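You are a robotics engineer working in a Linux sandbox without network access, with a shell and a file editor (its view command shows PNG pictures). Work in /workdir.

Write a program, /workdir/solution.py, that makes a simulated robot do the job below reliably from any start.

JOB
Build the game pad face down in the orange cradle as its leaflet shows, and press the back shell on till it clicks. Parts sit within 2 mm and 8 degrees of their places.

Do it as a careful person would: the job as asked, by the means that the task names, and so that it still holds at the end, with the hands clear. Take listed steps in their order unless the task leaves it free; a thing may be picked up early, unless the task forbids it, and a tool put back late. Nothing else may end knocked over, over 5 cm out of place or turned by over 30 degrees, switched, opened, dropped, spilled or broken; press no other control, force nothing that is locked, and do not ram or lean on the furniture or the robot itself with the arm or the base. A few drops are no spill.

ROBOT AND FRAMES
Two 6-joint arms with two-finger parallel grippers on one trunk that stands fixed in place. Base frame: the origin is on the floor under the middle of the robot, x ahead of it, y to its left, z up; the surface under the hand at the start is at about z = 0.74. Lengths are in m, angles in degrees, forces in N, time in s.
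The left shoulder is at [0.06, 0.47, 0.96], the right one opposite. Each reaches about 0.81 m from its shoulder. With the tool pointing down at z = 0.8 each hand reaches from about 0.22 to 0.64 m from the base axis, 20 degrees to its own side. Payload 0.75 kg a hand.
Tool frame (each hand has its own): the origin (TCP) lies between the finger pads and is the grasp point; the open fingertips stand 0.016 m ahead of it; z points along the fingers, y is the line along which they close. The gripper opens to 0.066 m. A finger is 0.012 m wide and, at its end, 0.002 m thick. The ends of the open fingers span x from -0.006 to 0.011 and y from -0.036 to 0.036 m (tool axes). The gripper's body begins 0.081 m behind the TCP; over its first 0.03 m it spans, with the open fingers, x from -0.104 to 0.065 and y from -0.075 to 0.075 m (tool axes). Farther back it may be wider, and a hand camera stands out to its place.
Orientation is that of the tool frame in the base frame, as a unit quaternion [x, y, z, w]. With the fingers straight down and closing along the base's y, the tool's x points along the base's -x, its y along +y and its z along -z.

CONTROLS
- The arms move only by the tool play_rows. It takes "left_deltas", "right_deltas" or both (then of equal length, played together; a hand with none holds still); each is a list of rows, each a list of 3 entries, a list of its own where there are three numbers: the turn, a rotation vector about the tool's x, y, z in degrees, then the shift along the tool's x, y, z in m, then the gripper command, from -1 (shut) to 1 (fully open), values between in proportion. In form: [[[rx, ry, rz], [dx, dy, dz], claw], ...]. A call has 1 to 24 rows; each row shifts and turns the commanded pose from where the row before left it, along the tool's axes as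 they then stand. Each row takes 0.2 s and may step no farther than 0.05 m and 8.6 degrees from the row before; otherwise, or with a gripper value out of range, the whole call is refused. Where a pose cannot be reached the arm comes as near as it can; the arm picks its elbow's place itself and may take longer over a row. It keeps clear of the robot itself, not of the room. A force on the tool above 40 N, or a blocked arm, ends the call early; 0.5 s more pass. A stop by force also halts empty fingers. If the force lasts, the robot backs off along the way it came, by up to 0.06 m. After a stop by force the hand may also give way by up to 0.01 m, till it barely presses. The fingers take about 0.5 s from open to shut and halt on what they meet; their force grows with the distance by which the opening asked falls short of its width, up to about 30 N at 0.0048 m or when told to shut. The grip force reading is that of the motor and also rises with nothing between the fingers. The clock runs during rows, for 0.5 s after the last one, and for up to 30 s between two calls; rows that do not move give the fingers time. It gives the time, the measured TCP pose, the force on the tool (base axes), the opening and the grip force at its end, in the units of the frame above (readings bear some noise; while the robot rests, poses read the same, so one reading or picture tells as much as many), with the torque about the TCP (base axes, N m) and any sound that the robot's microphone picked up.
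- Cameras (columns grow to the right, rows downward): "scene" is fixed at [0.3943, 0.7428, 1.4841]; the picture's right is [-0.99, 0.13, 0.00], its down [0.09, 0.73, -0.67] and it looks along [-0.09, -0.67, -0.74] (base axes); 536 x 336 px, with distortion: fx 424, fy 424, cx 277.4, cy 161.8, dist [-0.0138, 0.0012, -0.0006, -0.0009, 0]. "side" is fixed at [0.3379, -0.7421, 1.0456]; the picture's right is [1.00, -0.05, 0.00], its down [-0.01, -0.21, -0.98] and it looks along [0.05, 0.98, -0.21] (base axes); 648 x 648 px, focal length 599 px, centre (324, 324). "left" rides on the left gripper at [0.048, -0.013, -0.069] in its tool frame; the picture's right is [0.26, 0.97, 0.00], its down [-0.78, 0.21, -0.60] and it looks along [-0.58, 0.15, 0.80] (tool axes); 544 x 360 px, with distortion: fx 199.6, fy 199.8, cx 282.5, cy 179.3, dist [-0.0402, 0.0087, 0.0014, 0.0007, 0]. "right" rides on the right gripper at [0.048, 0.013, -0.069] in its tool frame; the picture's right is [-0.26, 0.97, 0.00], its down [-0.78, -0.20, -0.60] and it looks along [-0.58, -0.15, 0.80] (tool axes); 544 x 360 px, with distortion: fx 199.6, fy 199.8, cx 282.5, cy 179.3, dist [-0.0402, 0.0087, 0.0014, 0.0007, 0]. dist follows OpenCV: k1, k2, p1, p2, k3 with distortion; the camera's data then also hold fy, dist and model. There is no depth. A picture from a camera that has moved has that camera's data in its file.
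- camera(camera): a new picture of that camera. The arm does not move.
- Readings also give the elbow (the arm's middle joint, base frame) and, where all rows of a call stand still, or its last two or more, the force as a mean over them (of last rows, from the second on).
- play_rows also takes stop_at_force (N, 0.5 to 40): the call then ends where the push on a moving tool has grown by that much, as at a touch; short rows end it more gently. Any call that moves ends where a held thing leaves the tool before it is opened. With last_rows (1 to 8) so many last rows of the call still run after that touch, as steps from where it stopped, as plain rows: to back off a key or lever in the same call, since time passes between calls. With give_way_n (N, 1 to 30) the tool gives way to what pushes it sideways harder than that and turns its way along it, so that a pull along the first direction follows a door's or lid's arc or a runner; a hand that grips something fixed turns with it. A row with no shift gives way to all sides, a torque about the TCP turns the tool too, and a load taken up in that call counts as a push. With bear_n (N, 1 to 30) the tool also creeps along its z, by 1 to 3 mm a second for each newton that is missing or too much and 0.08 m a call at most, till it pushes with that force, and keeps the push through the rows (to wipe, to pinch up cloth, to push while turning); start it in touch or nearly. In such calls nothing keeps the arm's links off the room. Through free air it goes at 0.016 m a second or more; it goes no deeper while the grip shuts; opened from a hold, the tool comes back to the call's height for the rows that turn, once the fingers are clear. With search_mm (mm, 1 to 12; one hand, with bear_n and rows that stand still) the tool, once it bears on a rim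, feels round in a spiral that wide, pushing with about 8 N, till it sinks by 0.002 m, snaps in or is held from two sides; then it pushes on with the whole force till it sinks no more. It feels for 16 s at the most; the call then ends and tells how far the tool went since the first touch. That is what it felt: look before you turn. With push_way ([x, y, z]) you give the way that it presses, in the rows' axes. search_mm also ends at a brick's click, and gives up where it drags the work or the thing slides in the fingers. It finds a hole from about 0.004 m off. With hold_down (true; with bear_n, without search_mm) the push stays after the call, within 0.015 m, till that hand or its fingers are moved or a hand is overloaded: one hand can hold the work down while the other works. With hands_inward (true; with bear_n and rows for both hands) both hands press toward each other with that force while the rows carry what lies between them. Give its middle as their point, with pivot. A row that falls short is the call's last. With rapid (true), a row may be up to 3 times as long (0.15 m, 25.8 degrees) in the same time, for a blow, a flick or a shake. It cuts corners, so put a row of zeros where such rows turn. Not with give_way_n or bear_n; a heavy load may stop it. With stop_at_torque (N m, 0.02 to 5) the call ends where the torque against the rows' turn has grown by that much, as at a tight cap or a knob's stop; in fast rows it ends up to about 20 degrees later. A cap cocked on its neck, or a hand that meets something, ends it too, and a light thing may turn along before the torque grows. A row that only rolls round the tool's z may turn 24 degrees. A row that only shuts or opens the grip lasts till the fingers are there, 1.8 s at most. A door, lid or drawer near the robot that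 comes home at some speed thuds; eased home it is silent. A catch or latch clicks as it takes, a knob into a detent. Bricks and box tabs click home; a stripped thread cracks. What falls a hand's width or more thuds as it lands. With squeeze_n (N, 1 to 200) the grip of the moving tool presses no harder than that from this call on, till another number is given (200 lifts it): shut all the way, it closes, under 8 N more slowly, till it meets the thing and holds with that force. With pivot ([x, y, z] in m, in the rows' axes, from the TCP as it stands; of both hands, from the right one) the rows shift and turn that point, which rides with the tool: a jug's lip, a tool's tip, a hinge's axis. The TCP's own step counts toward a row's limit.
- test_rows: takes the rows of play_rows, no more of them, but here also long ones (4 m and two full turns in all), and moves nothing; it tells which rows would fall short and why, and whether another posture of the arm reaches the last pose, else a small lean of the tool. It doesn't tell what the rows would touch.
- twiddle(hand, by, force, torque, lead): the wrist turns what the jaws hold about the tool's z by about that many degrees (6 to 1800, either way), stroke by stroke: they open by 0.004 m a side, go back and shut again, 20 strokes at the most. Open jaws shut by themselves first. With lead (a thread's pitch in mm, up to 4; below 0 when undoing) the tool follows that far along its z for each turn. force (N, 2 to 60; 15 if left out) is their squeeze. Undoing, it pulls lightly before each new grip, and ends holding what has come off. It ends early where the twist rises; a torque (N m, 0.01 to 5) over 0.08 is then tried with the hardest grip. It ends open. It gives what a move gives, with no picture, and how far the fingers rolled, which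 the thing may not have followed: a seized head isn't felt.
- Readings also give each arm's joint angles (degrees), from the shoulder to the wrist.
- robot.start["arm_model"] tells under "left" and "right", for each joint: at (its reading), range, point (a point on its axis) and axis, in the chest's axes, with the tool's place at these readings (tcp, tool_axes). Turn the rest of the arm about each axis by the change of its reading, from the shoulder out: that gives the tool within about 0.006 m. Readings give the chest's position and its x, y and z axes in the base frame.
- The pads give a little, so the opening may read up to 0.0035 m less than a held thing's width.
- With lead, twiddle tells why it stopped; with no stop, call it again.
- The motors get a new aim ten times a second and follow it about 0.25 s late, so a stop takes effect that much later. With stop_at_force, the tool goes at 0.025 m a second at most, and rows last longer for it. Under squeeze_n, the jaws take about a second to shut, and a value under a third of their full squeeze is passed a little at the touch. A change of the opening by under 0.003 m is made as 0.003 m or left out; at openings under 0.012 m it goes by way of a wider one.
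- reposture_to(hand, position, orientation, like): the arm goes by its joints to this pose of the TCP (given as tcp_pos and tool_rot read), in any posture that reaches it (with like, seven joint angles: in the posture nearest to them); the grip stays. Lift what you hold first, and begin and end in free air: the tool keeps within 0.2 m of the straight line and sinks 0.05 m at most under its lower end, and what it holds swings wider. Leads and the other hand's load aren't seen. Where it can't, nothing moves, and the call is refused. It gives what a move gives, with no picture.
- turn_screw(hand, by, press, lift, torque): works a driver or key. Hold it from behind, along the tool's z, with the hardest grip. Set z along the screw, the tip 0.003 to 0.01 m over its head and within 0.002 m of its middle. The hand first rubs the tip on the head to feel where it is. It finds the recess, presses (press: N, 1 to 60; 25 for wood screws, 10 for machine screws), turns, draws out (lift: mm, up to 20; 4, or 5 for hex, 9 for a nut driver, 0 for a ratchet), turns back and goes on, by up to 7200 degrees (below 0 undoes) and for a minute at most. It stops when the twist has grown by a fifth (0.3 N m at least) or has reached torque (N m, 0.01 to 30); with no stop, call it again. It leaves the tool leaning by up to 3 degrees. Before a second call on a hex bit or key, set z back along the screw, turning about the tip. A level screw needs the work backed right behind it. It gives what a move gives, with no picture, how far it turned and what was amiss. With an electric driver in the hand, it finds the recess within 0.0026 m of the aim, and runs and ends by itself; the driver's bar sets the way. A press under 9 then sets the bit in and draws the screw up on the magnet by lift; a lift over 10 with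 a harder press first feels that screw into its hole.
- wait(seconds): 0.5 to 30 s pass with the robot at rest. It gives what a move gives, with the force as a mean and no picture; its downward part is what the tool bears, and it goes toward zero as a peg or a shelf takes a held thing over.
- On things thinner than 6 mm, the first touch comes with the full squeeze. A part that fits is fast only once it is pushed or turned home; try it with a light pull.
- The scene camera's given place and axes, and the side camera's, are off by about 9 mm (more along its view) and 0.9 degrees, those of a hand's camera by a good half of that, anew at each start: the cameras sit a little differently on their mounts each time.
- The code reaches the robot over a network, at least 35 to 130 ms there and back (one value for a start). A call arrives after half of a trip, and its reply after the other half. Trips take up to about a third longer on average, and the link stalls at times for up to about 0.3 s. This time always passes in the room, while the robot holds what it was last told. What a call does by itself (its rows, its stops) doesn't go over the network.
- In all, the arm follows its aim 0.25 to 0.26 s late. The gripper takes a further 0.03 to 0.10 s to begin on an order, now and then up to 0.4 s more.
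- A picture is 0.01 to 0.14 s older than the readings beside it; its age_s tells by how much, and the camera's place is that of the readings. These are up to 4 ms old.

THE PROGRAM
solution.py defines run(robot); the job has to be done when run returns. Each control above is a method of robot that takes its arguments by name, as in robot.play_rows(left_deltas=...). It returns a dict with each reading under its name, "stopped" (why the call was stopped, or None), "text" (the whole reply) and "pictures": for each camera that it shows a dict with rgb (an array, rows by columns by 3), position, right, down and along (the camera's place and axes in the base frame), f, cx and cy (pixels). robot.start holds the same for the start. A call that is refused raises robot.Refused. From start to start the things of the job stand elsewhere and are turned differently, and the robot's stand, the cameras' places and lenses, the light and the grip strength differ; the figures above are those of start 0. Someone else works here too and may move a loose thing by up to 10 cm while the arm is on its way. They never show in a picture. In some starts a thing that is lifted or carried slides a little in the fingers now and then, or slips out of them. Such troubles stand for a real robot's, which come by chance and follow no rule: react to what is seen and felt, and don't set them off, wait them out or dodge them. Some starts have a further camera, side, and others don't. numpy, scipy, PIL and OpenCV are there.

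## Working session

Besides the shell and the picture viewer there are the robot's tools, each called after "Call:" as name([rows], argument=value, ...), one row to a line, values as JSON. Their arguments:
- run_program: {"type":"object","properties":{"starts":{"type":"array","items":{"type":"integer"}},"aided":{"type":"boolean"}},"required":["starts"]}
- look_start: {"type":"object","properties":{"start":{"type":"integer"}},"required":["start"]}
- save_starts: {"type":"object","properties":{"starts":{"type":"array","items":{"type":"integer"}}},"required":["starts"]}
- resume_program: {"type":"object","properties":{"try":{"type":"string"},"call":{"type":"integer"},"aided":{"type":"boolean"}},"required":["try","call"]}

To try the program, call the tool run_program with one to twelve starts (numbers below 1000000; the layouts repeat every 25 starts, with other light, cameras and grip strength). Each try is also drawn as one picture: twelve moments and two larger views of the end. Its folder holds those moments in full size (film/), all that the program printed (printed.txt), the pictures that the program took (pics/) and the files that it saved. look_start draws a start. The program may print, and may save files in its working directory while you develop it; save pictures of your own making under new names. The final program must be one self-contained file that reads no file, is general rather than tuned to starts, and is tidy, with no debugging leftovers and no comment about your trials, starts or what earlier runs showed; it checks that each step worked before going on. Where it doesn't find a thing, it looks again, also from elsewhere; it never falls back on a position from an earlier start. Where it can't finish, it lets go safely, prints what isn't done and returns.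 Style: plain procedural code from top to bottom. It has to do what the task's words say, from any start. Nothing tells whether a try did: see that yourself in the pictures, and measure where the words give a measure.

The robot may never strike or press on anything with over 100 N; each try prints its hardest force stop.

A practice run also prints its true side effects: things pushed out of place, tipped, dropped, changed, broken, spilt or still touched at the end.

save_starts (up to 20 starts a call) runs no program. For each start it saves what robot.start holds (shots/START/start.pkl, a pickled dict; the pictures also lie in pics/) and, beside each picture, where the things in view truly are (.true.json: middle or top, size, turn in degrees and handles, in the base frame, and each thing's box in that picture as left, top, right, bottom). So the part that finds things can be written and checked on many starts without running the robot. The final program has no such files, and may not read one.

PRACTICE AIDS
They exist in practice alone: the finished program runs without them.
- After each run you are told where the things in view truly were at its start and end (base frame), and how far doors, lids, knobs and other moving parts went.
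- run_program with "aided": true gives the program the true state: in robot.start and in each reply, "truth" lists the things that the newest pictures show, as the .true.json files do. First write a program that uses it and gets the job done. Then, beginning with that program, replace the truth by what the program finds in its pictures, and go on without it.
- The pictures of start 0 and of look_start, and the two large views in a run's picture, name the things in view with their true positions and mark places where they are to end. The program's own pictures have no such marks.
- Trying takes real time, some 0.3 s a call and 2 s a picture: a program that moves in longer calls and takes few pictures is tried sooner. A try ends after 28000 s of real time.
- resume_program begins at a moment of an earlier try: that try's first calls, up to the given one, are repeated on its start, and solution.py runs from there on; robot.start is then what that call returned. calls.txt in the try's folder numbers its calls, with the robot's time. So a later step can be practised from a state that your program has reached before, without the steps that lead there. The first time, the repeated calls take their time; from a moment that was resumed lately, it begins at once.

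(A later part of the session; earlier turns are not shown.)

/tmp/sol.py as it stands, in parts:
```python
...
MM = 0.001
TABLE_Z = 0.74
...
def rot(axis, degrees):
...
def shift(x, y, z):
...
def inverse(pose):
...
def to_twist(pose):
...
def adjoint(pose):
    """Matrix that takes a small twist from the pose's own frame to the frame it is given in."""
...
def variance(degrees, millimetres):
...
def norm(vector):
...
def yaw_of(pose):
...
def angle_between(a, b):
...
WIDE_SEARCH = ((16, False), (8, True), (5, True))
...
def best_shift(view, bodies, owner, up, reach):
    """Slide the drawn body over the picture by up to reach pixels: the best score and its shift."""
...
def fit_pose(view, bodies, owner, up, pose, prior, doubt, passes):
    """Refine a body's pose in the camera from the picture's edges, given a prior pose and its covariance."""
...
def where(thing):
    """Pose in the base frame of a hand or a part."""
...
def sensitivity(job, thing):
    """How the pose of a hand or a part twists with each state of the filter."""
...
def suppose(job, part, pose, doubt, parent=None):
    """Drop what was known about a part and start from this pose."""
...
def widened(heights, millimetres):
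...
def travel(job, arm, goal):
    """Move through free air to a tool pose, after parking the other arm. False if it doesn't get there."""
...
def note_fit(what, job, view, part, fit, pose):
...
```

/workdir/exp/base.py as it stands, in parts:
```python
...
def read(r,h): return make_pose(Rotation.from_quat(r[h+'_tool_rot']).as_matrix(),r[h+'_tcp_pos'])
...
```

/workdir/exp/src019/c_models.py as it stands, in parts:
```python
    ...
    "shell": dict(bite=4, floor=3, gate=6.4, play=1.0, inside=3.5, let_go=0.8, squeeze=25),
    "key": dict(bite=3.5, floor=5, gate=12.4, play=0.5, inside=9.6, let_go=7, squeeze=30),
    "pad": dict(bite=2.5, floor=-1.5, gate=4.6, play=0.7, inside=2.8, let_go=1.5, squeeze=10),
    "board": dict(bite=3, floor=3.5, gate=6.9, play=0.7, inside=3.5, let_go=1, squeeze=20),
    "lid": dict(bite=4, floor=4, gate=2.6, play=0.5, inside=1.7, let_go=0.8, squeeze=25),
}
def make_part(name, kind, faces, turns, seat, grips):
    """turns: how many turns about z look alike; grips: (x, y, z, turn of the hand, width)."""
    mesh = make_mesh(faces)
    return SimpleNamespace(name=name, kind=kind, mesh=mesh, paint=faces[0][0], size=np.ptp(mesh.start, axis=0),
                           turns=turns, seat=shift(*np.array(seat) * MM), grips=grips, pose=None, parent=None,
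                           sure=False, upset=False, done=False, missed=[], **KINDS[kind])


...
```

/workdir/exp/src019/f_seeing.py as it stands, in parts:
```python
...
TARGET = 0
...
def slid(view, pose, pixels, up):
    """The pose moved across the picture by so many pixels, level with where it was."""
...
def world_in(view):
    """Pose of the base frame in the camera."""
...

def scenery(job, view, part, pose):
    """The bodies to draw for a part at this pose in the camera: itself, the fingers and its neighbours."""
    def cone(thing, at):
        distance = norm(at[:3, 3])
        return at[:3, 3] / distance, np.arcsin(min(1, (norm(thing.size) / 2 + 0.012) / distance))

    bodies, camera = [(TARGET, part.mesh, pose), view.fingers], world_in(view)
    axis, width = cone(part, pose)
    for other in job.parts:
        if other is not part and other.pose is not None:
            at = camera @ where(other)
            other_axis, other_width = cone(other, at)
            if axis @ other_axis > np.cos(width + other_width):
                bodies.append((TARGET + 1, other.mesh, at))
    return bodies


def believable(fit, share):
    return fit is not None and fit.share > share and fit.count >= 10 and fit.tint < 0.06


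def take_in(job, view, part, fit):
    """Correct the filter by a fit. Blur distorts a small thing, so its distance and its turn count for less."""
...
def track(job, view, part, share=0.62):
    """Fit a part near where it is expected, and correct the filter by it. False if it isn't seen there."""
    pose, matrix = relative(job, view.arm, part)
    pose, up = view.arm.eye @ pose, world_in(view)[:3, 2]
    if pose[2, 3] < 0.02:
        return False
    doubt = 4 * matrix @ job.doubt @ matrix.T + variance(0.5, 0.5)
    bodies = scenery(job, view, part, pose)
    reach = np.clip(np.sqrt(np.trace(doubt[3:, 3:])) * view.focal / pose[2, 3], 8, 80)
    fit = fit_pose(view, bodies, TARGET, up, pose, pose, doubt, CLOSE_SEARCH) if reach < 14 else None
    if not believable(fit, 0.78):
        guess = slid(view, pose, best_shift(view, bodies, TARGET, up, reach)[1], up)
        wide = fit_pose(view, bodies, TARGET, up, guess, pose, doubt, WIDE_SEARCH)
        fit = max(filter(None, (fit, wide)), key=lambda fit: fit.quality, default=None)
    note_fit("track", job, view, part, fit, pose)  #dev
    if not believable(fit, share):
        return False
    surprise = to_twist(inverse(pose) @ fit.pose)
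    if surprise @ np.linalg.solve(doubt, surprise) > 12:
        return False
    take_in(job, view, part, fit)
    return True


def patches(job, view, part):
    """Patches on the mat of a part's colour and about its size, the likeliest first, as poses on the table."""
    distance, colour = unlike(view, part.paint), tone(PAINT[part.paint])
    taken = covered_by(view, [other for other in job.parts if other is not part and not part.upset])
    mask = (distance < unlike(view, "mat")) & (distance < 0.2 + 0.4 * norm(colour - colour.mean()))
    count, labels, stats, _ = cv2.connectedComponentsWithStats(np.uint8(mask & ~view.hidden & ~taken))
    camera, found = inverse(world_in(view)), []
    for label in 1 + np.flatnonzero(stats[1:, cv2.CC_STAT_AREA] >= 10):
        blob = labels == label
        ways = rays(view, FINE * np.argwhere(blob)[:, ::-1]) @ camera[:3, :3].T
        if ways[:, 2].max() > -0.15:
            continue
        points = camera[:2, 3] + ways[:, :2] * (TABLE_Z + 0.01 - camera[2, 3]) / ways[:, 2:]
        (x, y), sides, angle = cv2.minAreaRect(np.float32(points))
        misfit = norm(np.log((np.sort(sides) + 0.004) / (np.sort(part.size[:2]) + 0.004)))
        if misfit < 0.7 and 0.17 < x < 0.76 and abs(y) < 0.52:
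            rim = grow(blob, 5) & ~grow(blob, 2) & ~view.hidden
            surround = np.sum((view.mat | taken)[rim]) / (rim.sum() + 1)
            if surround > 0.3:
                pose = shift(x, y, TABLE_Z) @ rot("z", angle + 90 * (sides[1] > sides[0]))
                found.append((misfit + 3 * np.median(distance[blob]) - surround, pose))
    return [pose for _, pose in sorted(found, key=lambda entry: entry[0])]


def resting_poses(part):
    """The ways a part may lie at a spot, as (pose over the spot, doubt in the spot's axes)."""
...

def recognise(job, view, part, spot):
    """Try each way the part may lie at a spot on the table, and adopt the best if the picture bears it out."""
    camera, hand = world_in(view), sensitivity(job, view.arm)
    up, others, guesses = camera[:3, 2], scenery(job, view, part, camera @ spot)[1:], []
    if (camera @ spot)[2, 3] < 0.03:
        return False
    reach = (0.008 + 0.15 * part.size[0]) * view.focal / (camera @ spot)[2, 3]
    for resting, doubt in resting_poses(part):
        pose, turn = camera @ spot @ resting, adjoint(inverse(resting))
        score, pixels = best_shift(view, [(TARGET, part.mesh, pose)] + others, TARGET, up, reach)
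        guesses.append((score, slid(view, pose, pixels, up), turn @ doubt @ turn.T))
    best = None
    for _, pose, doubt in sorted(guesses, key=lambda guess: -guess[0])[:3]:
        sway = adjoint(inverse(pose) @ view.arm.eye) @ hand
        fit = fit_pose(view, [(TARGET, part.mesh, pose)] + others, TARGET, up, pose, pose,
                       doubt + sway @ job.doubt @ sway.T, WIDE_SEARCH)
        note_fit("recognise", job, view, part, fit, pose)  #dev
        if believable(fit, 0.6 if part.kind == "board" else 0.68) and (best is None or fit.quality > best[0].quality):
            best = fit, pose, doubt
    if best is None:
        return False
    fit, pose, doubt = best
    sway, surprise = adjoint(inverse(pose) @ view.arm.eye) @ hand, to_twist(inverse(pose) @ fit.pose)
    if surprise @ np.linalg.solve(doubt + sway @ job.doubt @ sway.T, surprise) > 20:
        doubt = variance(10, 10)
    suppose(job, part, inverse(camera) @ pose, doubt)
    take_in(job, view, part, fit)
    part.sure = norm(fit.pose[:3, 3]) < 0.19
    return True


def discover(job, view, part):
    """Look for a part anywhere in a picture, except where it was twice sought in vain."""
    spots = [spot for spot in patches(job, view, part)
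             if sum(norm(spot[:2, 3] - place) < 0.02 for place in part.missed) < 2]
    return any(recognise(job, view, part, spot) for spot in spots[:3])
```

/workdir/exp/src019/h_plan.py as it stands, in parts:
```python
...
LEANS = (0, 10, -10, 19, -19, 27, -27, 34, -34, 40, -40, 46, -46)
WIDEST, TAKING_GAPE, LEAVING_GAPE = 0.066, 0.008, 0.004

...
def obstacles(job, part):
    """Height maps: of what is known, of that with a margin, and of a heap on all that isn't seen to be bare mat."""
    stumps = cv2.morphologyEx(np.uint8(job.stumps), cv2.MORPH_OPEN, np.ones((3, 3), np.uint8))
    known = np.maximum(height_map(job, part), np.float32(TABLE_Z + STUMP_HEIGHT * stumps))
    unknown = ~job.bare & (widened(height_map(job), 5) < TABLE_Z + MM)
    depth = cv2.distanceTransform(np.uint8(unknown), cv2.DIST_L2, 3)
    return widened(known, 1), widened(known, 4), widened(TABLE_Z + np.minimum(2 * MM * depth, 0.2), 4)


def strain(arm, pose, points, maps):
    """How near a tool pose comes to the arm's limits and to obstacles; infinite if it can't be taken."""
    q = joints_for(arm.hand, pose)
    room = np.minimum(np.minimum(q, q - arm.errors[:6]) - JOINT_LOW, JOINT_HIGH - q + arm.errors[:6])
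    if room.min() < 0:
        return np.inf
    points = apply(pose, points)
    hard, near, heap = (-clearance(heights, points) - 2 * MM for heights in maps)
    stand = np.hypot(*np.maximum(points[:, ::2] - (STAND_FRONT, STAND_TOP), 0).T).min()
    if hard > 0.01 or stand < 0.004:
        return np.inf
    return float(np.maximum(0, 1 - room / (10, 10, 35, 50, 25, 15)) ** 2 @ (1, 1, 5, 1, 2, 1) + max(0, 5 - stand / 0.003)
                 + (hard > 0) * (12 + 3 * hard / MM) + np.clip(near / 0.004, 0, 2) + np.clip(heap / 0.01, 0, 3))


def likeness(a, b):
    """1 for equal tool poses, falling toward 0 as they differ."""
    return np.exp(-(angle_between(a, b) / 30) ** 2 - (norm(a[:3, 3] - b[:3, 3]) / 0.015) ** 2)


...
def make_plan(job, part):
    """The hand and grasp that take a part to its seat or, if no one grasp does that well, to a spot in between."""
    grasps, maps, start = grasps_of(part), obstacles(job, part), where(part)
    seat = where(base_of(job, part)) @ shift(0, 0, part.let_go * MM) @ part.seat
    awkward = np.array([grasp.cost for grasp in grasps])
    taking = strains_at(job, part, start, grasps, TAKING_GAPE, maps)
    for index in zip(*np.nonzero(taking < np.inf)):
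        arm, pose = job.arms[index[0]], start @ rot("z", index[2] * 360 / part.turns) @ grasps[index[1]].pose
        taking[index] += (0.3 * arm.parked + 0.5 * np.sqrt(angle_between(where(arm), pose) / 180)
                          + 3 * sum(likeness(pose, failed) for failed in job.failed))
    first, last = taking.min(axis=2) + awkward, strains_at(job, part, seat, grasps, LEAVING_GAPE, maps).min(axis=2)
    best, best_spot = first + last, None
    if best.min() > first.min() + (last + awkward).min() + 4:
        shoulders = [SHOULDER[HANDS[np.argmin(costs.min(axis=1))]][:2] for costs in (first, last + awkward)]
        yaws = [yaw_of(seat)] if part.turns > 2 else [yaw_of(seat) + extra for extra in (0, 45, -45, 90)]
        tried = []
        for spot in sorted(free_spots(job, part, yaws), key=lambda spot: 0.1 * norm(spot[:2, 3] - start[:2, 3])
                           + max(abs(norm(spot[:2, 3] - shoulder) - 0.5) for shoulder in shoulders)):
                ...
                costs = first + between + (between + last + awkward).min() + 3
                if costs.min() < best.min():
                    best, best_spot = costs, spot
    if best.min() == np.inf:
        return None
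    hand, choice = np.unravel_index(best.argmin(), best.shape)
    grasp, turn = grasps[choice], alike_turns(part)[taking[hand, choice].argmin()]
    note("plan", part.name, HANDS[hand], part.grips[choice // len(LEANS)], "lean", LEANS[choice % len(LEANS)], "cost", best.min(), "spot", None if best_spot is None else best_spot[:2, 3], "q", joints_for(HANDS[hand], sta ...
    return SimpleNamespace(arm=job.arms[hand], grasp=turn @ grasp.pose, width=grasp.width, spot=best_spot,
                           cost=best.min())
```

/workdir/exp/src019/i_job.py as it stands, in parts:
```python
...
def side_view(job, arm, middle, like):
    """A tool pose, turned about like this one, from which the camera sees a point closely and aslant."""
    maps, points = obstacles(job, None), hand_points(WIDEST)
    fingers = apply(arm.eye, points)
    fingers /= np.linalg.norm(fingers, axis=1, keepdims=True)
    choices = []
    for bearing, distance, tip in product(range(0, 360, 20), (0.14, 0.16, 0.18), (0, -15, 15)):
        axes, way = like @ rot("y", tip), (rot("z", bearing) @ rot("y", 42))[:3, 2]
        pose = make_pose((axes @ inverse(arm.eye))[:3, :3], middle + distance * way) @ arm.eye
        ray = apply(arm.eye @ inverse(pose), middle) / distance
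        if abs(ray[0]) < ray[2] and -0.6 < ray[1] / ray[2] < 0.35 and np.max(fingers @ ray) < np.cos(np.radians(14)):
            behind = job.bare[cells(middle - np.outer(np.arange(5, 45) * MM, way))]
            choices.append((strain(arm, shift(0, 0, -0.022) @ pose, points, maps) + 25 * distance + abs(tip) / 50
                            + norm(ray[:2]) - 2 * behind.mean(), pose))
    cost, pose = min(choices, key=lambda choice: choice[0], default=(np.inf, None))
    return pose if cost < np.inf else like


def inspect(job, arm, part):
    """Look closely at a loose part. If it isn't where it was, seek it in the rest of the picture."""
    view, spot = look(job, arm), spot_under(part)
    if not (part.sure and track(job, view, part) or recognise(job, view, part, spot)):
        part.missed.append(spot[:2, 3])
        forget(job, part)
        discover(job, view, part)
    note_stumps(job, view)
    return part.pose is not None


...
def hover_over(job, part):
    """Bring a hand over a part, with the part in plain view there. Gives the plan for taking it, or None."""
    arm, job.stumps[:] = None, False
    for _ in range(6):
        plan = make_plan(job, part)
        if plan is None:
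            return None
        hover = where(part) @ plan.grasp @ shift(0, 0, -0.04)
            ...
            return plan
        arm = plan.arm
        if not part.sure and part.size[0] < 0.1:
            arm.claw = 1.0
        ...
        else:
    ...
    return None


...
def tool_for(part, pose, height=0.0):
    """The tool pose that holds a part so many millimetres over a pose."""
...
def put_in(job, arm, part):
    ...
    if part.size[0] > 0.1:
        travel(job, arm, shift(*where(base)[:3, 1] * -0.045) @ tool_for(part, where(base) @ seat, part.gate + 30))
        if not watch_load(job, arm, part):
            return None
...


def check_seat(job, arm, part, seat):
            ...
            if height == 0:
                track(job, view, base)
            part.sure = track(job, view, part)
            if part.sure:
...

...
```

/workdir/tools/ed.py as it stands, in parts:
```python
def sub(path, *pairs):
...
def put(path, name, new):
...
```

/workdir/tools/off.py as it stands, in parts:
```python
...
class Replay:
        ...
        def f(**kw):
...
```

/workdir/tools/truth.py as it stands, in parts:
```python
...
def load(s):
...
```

```bash
cd /workdir && export OMP_NUM_THREADS=1 OPENBLAS_NUM_THREADS=1
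cat > /tmp/e.py <<'EOF'
exec(open('/workdir/tools/ed.py').read())
sub('src/f_seeing.py','''def scenery(job, view, part, pose):''','''def shape_of(part):
    """A part's mesh as it is now: between the fingers a rubber pad is squashed."""
    if part.kind != "pad" or part.parent is None or part.parent.kind != "arm":
        return part.mesh
    across, scale = np.abs(part.pose[1, :3]).argmax(), np.ones(3)
    scale[across] = min(1, (part.parent.opening + 0.4 * MM) / part.size[across])
    return SimpleNamespace(**{key: array * scale if key in ("start", "end", "middle") else array
                              for key, array in vars(part.mesh).items()})


def scenery(job, view, part, pose):''',
'bodies, camera = [(TARGET, part.mesh, pose), view.fingers]','bodies, camera = [(TARGET, shape_of(part), pose), view.fingers]',
'''    return fit is not None and fit.share > share and fit.count >= 10 and fit.tint < 0.06''',
'''    """Whether about this share of a fit's edges is in the picture, in the right colours. Of many, fewer will do."""
    return fit is not None and fit.share > share - min(fit.count / 4000, 0.15) and fit.count >= 10 and fit.tint < 0.06''',
'believable(fit, 0.78)','believable(fit, 0.85)',
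' if other is not part and not part.upset]',' if other is not part]',
'''    return any(recognise(job, view, part, spot) for spot in spots[:3])''','''    if any(recognise(job, view, part, spot) for spot in spots[:3]):
        part.sure = False''')
put('src/f_seeing.py','recognise','''
def recognise(job, view, part, spot):
    """Try each way the part may lie at a spot on the table, and adopt the best if the picture bears it out."""
    camera, hand = world_in(view), sensitivity(job, view.arm)
    up, others, guesses, fits = camera[:3, 2], scenery(job, view, part, camera @ spot)[1:], [], []
    if (camera @ spot)[2, 3] < 0.03:
        return False

    def attempt(pose, doubt):
        sway = adjoint(inverse(pose) @ view.arm.eye) @ hand
        seen_doubt = doubt + sway @ job.doubt @ sway.T
        fit = fit_pose(view, [(TARGET, part.mesh, pose)] + others, TARGET, up, pose, pose, seen_doubt, WIDE_SEARCH)
        note_fit("recognise", job, view, part, fit, pose)  #dev
        if believable(fit, 0.62 if part.kind == "board" else 0.72):
            surprise = to_twist(inverse(pose) @ fit.pose)
            fits.append((fit, pose, doubt if surprise @ np.linalg.solve(seen_doubt, surprise) < 20 else variance(10, 10)))
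            fits.sort(key=lambda entry: -entry[0].quality)

    reach = (0.008 + 0.15 * part.size[0]) * view.focal / (camera @ spot)[2, 3]
    for resting, doubt in resting_poses(part):
        pose, turn = camera @ spot @ resting, adjoint(inverse(resting))
        score, pixels = best_shift(view, [(TARGET, part.mesh, pose)] + others, TARGET, up, reach)
        guesses.append((score, slid(view, pose, pixels, up), turn @ doubt @ turn.T))
    for _, pose, doubt in sorted(guesses, key=lambda guess: -guess[0])[:3]:
        attempt(pose, doubt)
    if not fits:
        return False
    if part.turns == 1:
        attempt(fits[0][0].pose @ rot("z", 180), fits[0][2])
    fit, pose, doubt = fits[0]
    suppose(job, part, inverse(camera) @ pose, doubt)
    take_in(job, view, part, fit)
    part.sure = norm(fit.pose[:3, 3]) < 0.19
    return True
''')
sub('src/c_models.py','sure=False, upset=False, done=False','sure=False, done=False',
'gate=2.6, play=0.5, inside=1.7, let_go=0.8','gate=2.6, play=0.5, inside=1.9, let_go=1.3',
'inside=9.6, let_go=7,','inside=9.6, let_go=7.7,')
sub('src/h_plan.py','''    """Height maps: of what is known, of that with a margin, and of a heap on all that isn't seen to be bare mat."""''',
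'''    """Height maps: of what is known, of that with a slope round it, and of a heap on all but the bare mat."""''',
'''    return widened(known, 1), widened(known, 4), widened(TABLE_Z + np.minimum(2 * MM * depth, 0.2), 4)''',
'''    sloped = np.max([widened(known, reach) - 1.2 * MM * (reach - 1) for reach in range(1, 6)], axis=0)
    return widened(known, 1), sloped, widened(TABLE_Z + np.minimum(2 * MM * depth, 0.2), 4)''',
'np.clip(near / 0.004, 0, 2)','np.clip(near / 0.003 + 0.7, 0, 2.5)',
'WIDEST, TAKING_GAPE, LEAVING_GAPE = 0.066, 0.008, 0.004','WIDEST, TAKING_GAPE, LEAVING_GAPE = 0.066, 0.008, 0.0035',
''', spot=best_spot,
                           cost=best.min())''',''', spot=best_spot)''')
sub('src/i_job.py','''                            + norm(ray[:2]) - 2 * behind.mean(), pose))''','''                            + norm(ray[:2]) - 2 * behind.mean() + bad_luck(job, pose), pose))''',
'''        part.missed.append(spot[:2, 3])
''','''        part.missed.append(spot[:2, 3])
        job.failed.append(where(arm))
''',
'if not part.sure and part.size[0] < 0.1:','if not part.sure and (part.size[0] < 0.1 or part.missed):',
'''                track(job, view, base)
            part.sure''','''                track(job, view, job.cradle if part.kind == "lid" else base)
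            part.sure''',
'''        travel(job, arm, shift(*where(base)[:3, 1] * -0.045) @ tool_for(part, where(base) @ seat, part.gate + 30))
''','''        aside = where(base)[:3, 1] * -0.045 * np.sign(where(base)[0, 1])
        travel(job, arm, shift(*aside) @ tool_for(part, where(base) @ seat, part.gate + 30))
''')
sub('src/h_plan.py','''        taking[index] += (0.3 * arm.parked + 0.5 * np.sqrt(angle_between(where(arm), pose) / 180)
                          + 3 * sum(likeness(pose, failed) for failed in job.failed))''','''        taking[index] += 0.3 * arm.parked + 0.5 * np.sqrt(angle_between(where(arm), pose) / 180) + bad_luck(job, pose)''')
put('src/h_plan.py','likeness','''
def bad_luck(job, pose):
    """A cost for a tool pose that is like those at which a look or a grasp has failed."""
    return sum(3 * np.exp(-(angle_between(pose, failed) / 30) ** 2 - (norm((pose - failed)[:3, 3]) / 0.015) ** 2)
               for failed in job.failed)
''')
EOF
python /tmp/e.py && python tools/build.py && cat > /tmp/t.py <<'EOF'
exec(open('/workdir/tools/off.py').read())
for d in sorted(glob.glob('/workdir/runs/019*')):
    L=pickle.load(open(d+'/log.pkl','rb'))
    F=[f for f in L['fits'] if f['held'] in('front shell','back shell','circuit board') and f['name']!=f['held']]
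    c=F[-1]['others']['cradle']
    print(d[-7:],'cradle yaw %.0f'%yaw_of(c),' '.join('%s:%+.0f/cam%+.0f:s%.2f,n%d'%(f['held'][0],(f['others'][f['held']][0,3]-c[0,3])*1e3,(inverse(f['world'])[0,3]-f['others'][f['held']][0,3])*1e3,f['fit']['share'],f['fit']['count']) for f in F if abs(f['others'][f['held']][1,3]-c[1,3])<.01 and abs(f['others'][f['held']][0,3]-c[0,3])<.06))
EOF
python /tmp/t.py
```

```text
1769 lines
_start1 cradle yaw 90 f:+45/cam+10:s0.90,n566 f:-1/cam+10:s0.81,n181 c:-45/cam+21:s0.99,n360 c:+0/cam+21:s1.00,n255 b:-46/cam+10:s1.00,n196
start10 cradle yaw 90 f:+45/cam+14:s0.95,n386 f:-0/cam+14:s0.89,n135 c:-43/cam+23:s0.99,n307 c:-1/cam+23:s0.99,n353 b:-44/cam+13:s0.97,n219
start11 cradle yaw 91 f:+45/cam+14:s0.88,n472 f:-2/cam+14:s0.82,n141 c:-44/cam+24:s0.95,n450 c:+1/cam+24:s0.87,n95 b:-45/cam+14:s1.00,n194
start12 cradle yaw 90 f:+45/cam+16:s0.90,n496 f:+1/cam+16:s0.96,n158 c:-44/cam+27:s0.92,n552 c:+1/cam+26:s0.93,n156 b:-48/cam+16:s0.81,n219
_start5 cradle yaw 90 f:+44/cam+15:s0.85,n418 f:-2/cam+16:s0.80,n148 c:-44/cam+25:s0.97,n652 c:-0/cam+23:s0.97,n240 b:-42/cam+14:s0.99,n227
_start6 cradle yaw 89 f:+46/cam+15:s0.83,n479 f:-2/cam+17:s0.85,n240
_start7 cradle yaw 90 f:+45/cam-17:s0.98,n204 f:-1/cam-16:s0.96,n97 c:-45/cam-18:s0.96,n188 c:+1/cam-19:s0.99,n662 b:-45/cam-16:s0.99,n344
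_start9 cradle yaw 90 f:+44/cam-12:s0.99,n172 c:-45/cam-50:s0.97,n100 c:+1/cam-50:s0.96,n958 b:-44/cam+10:s0.99,n209
```

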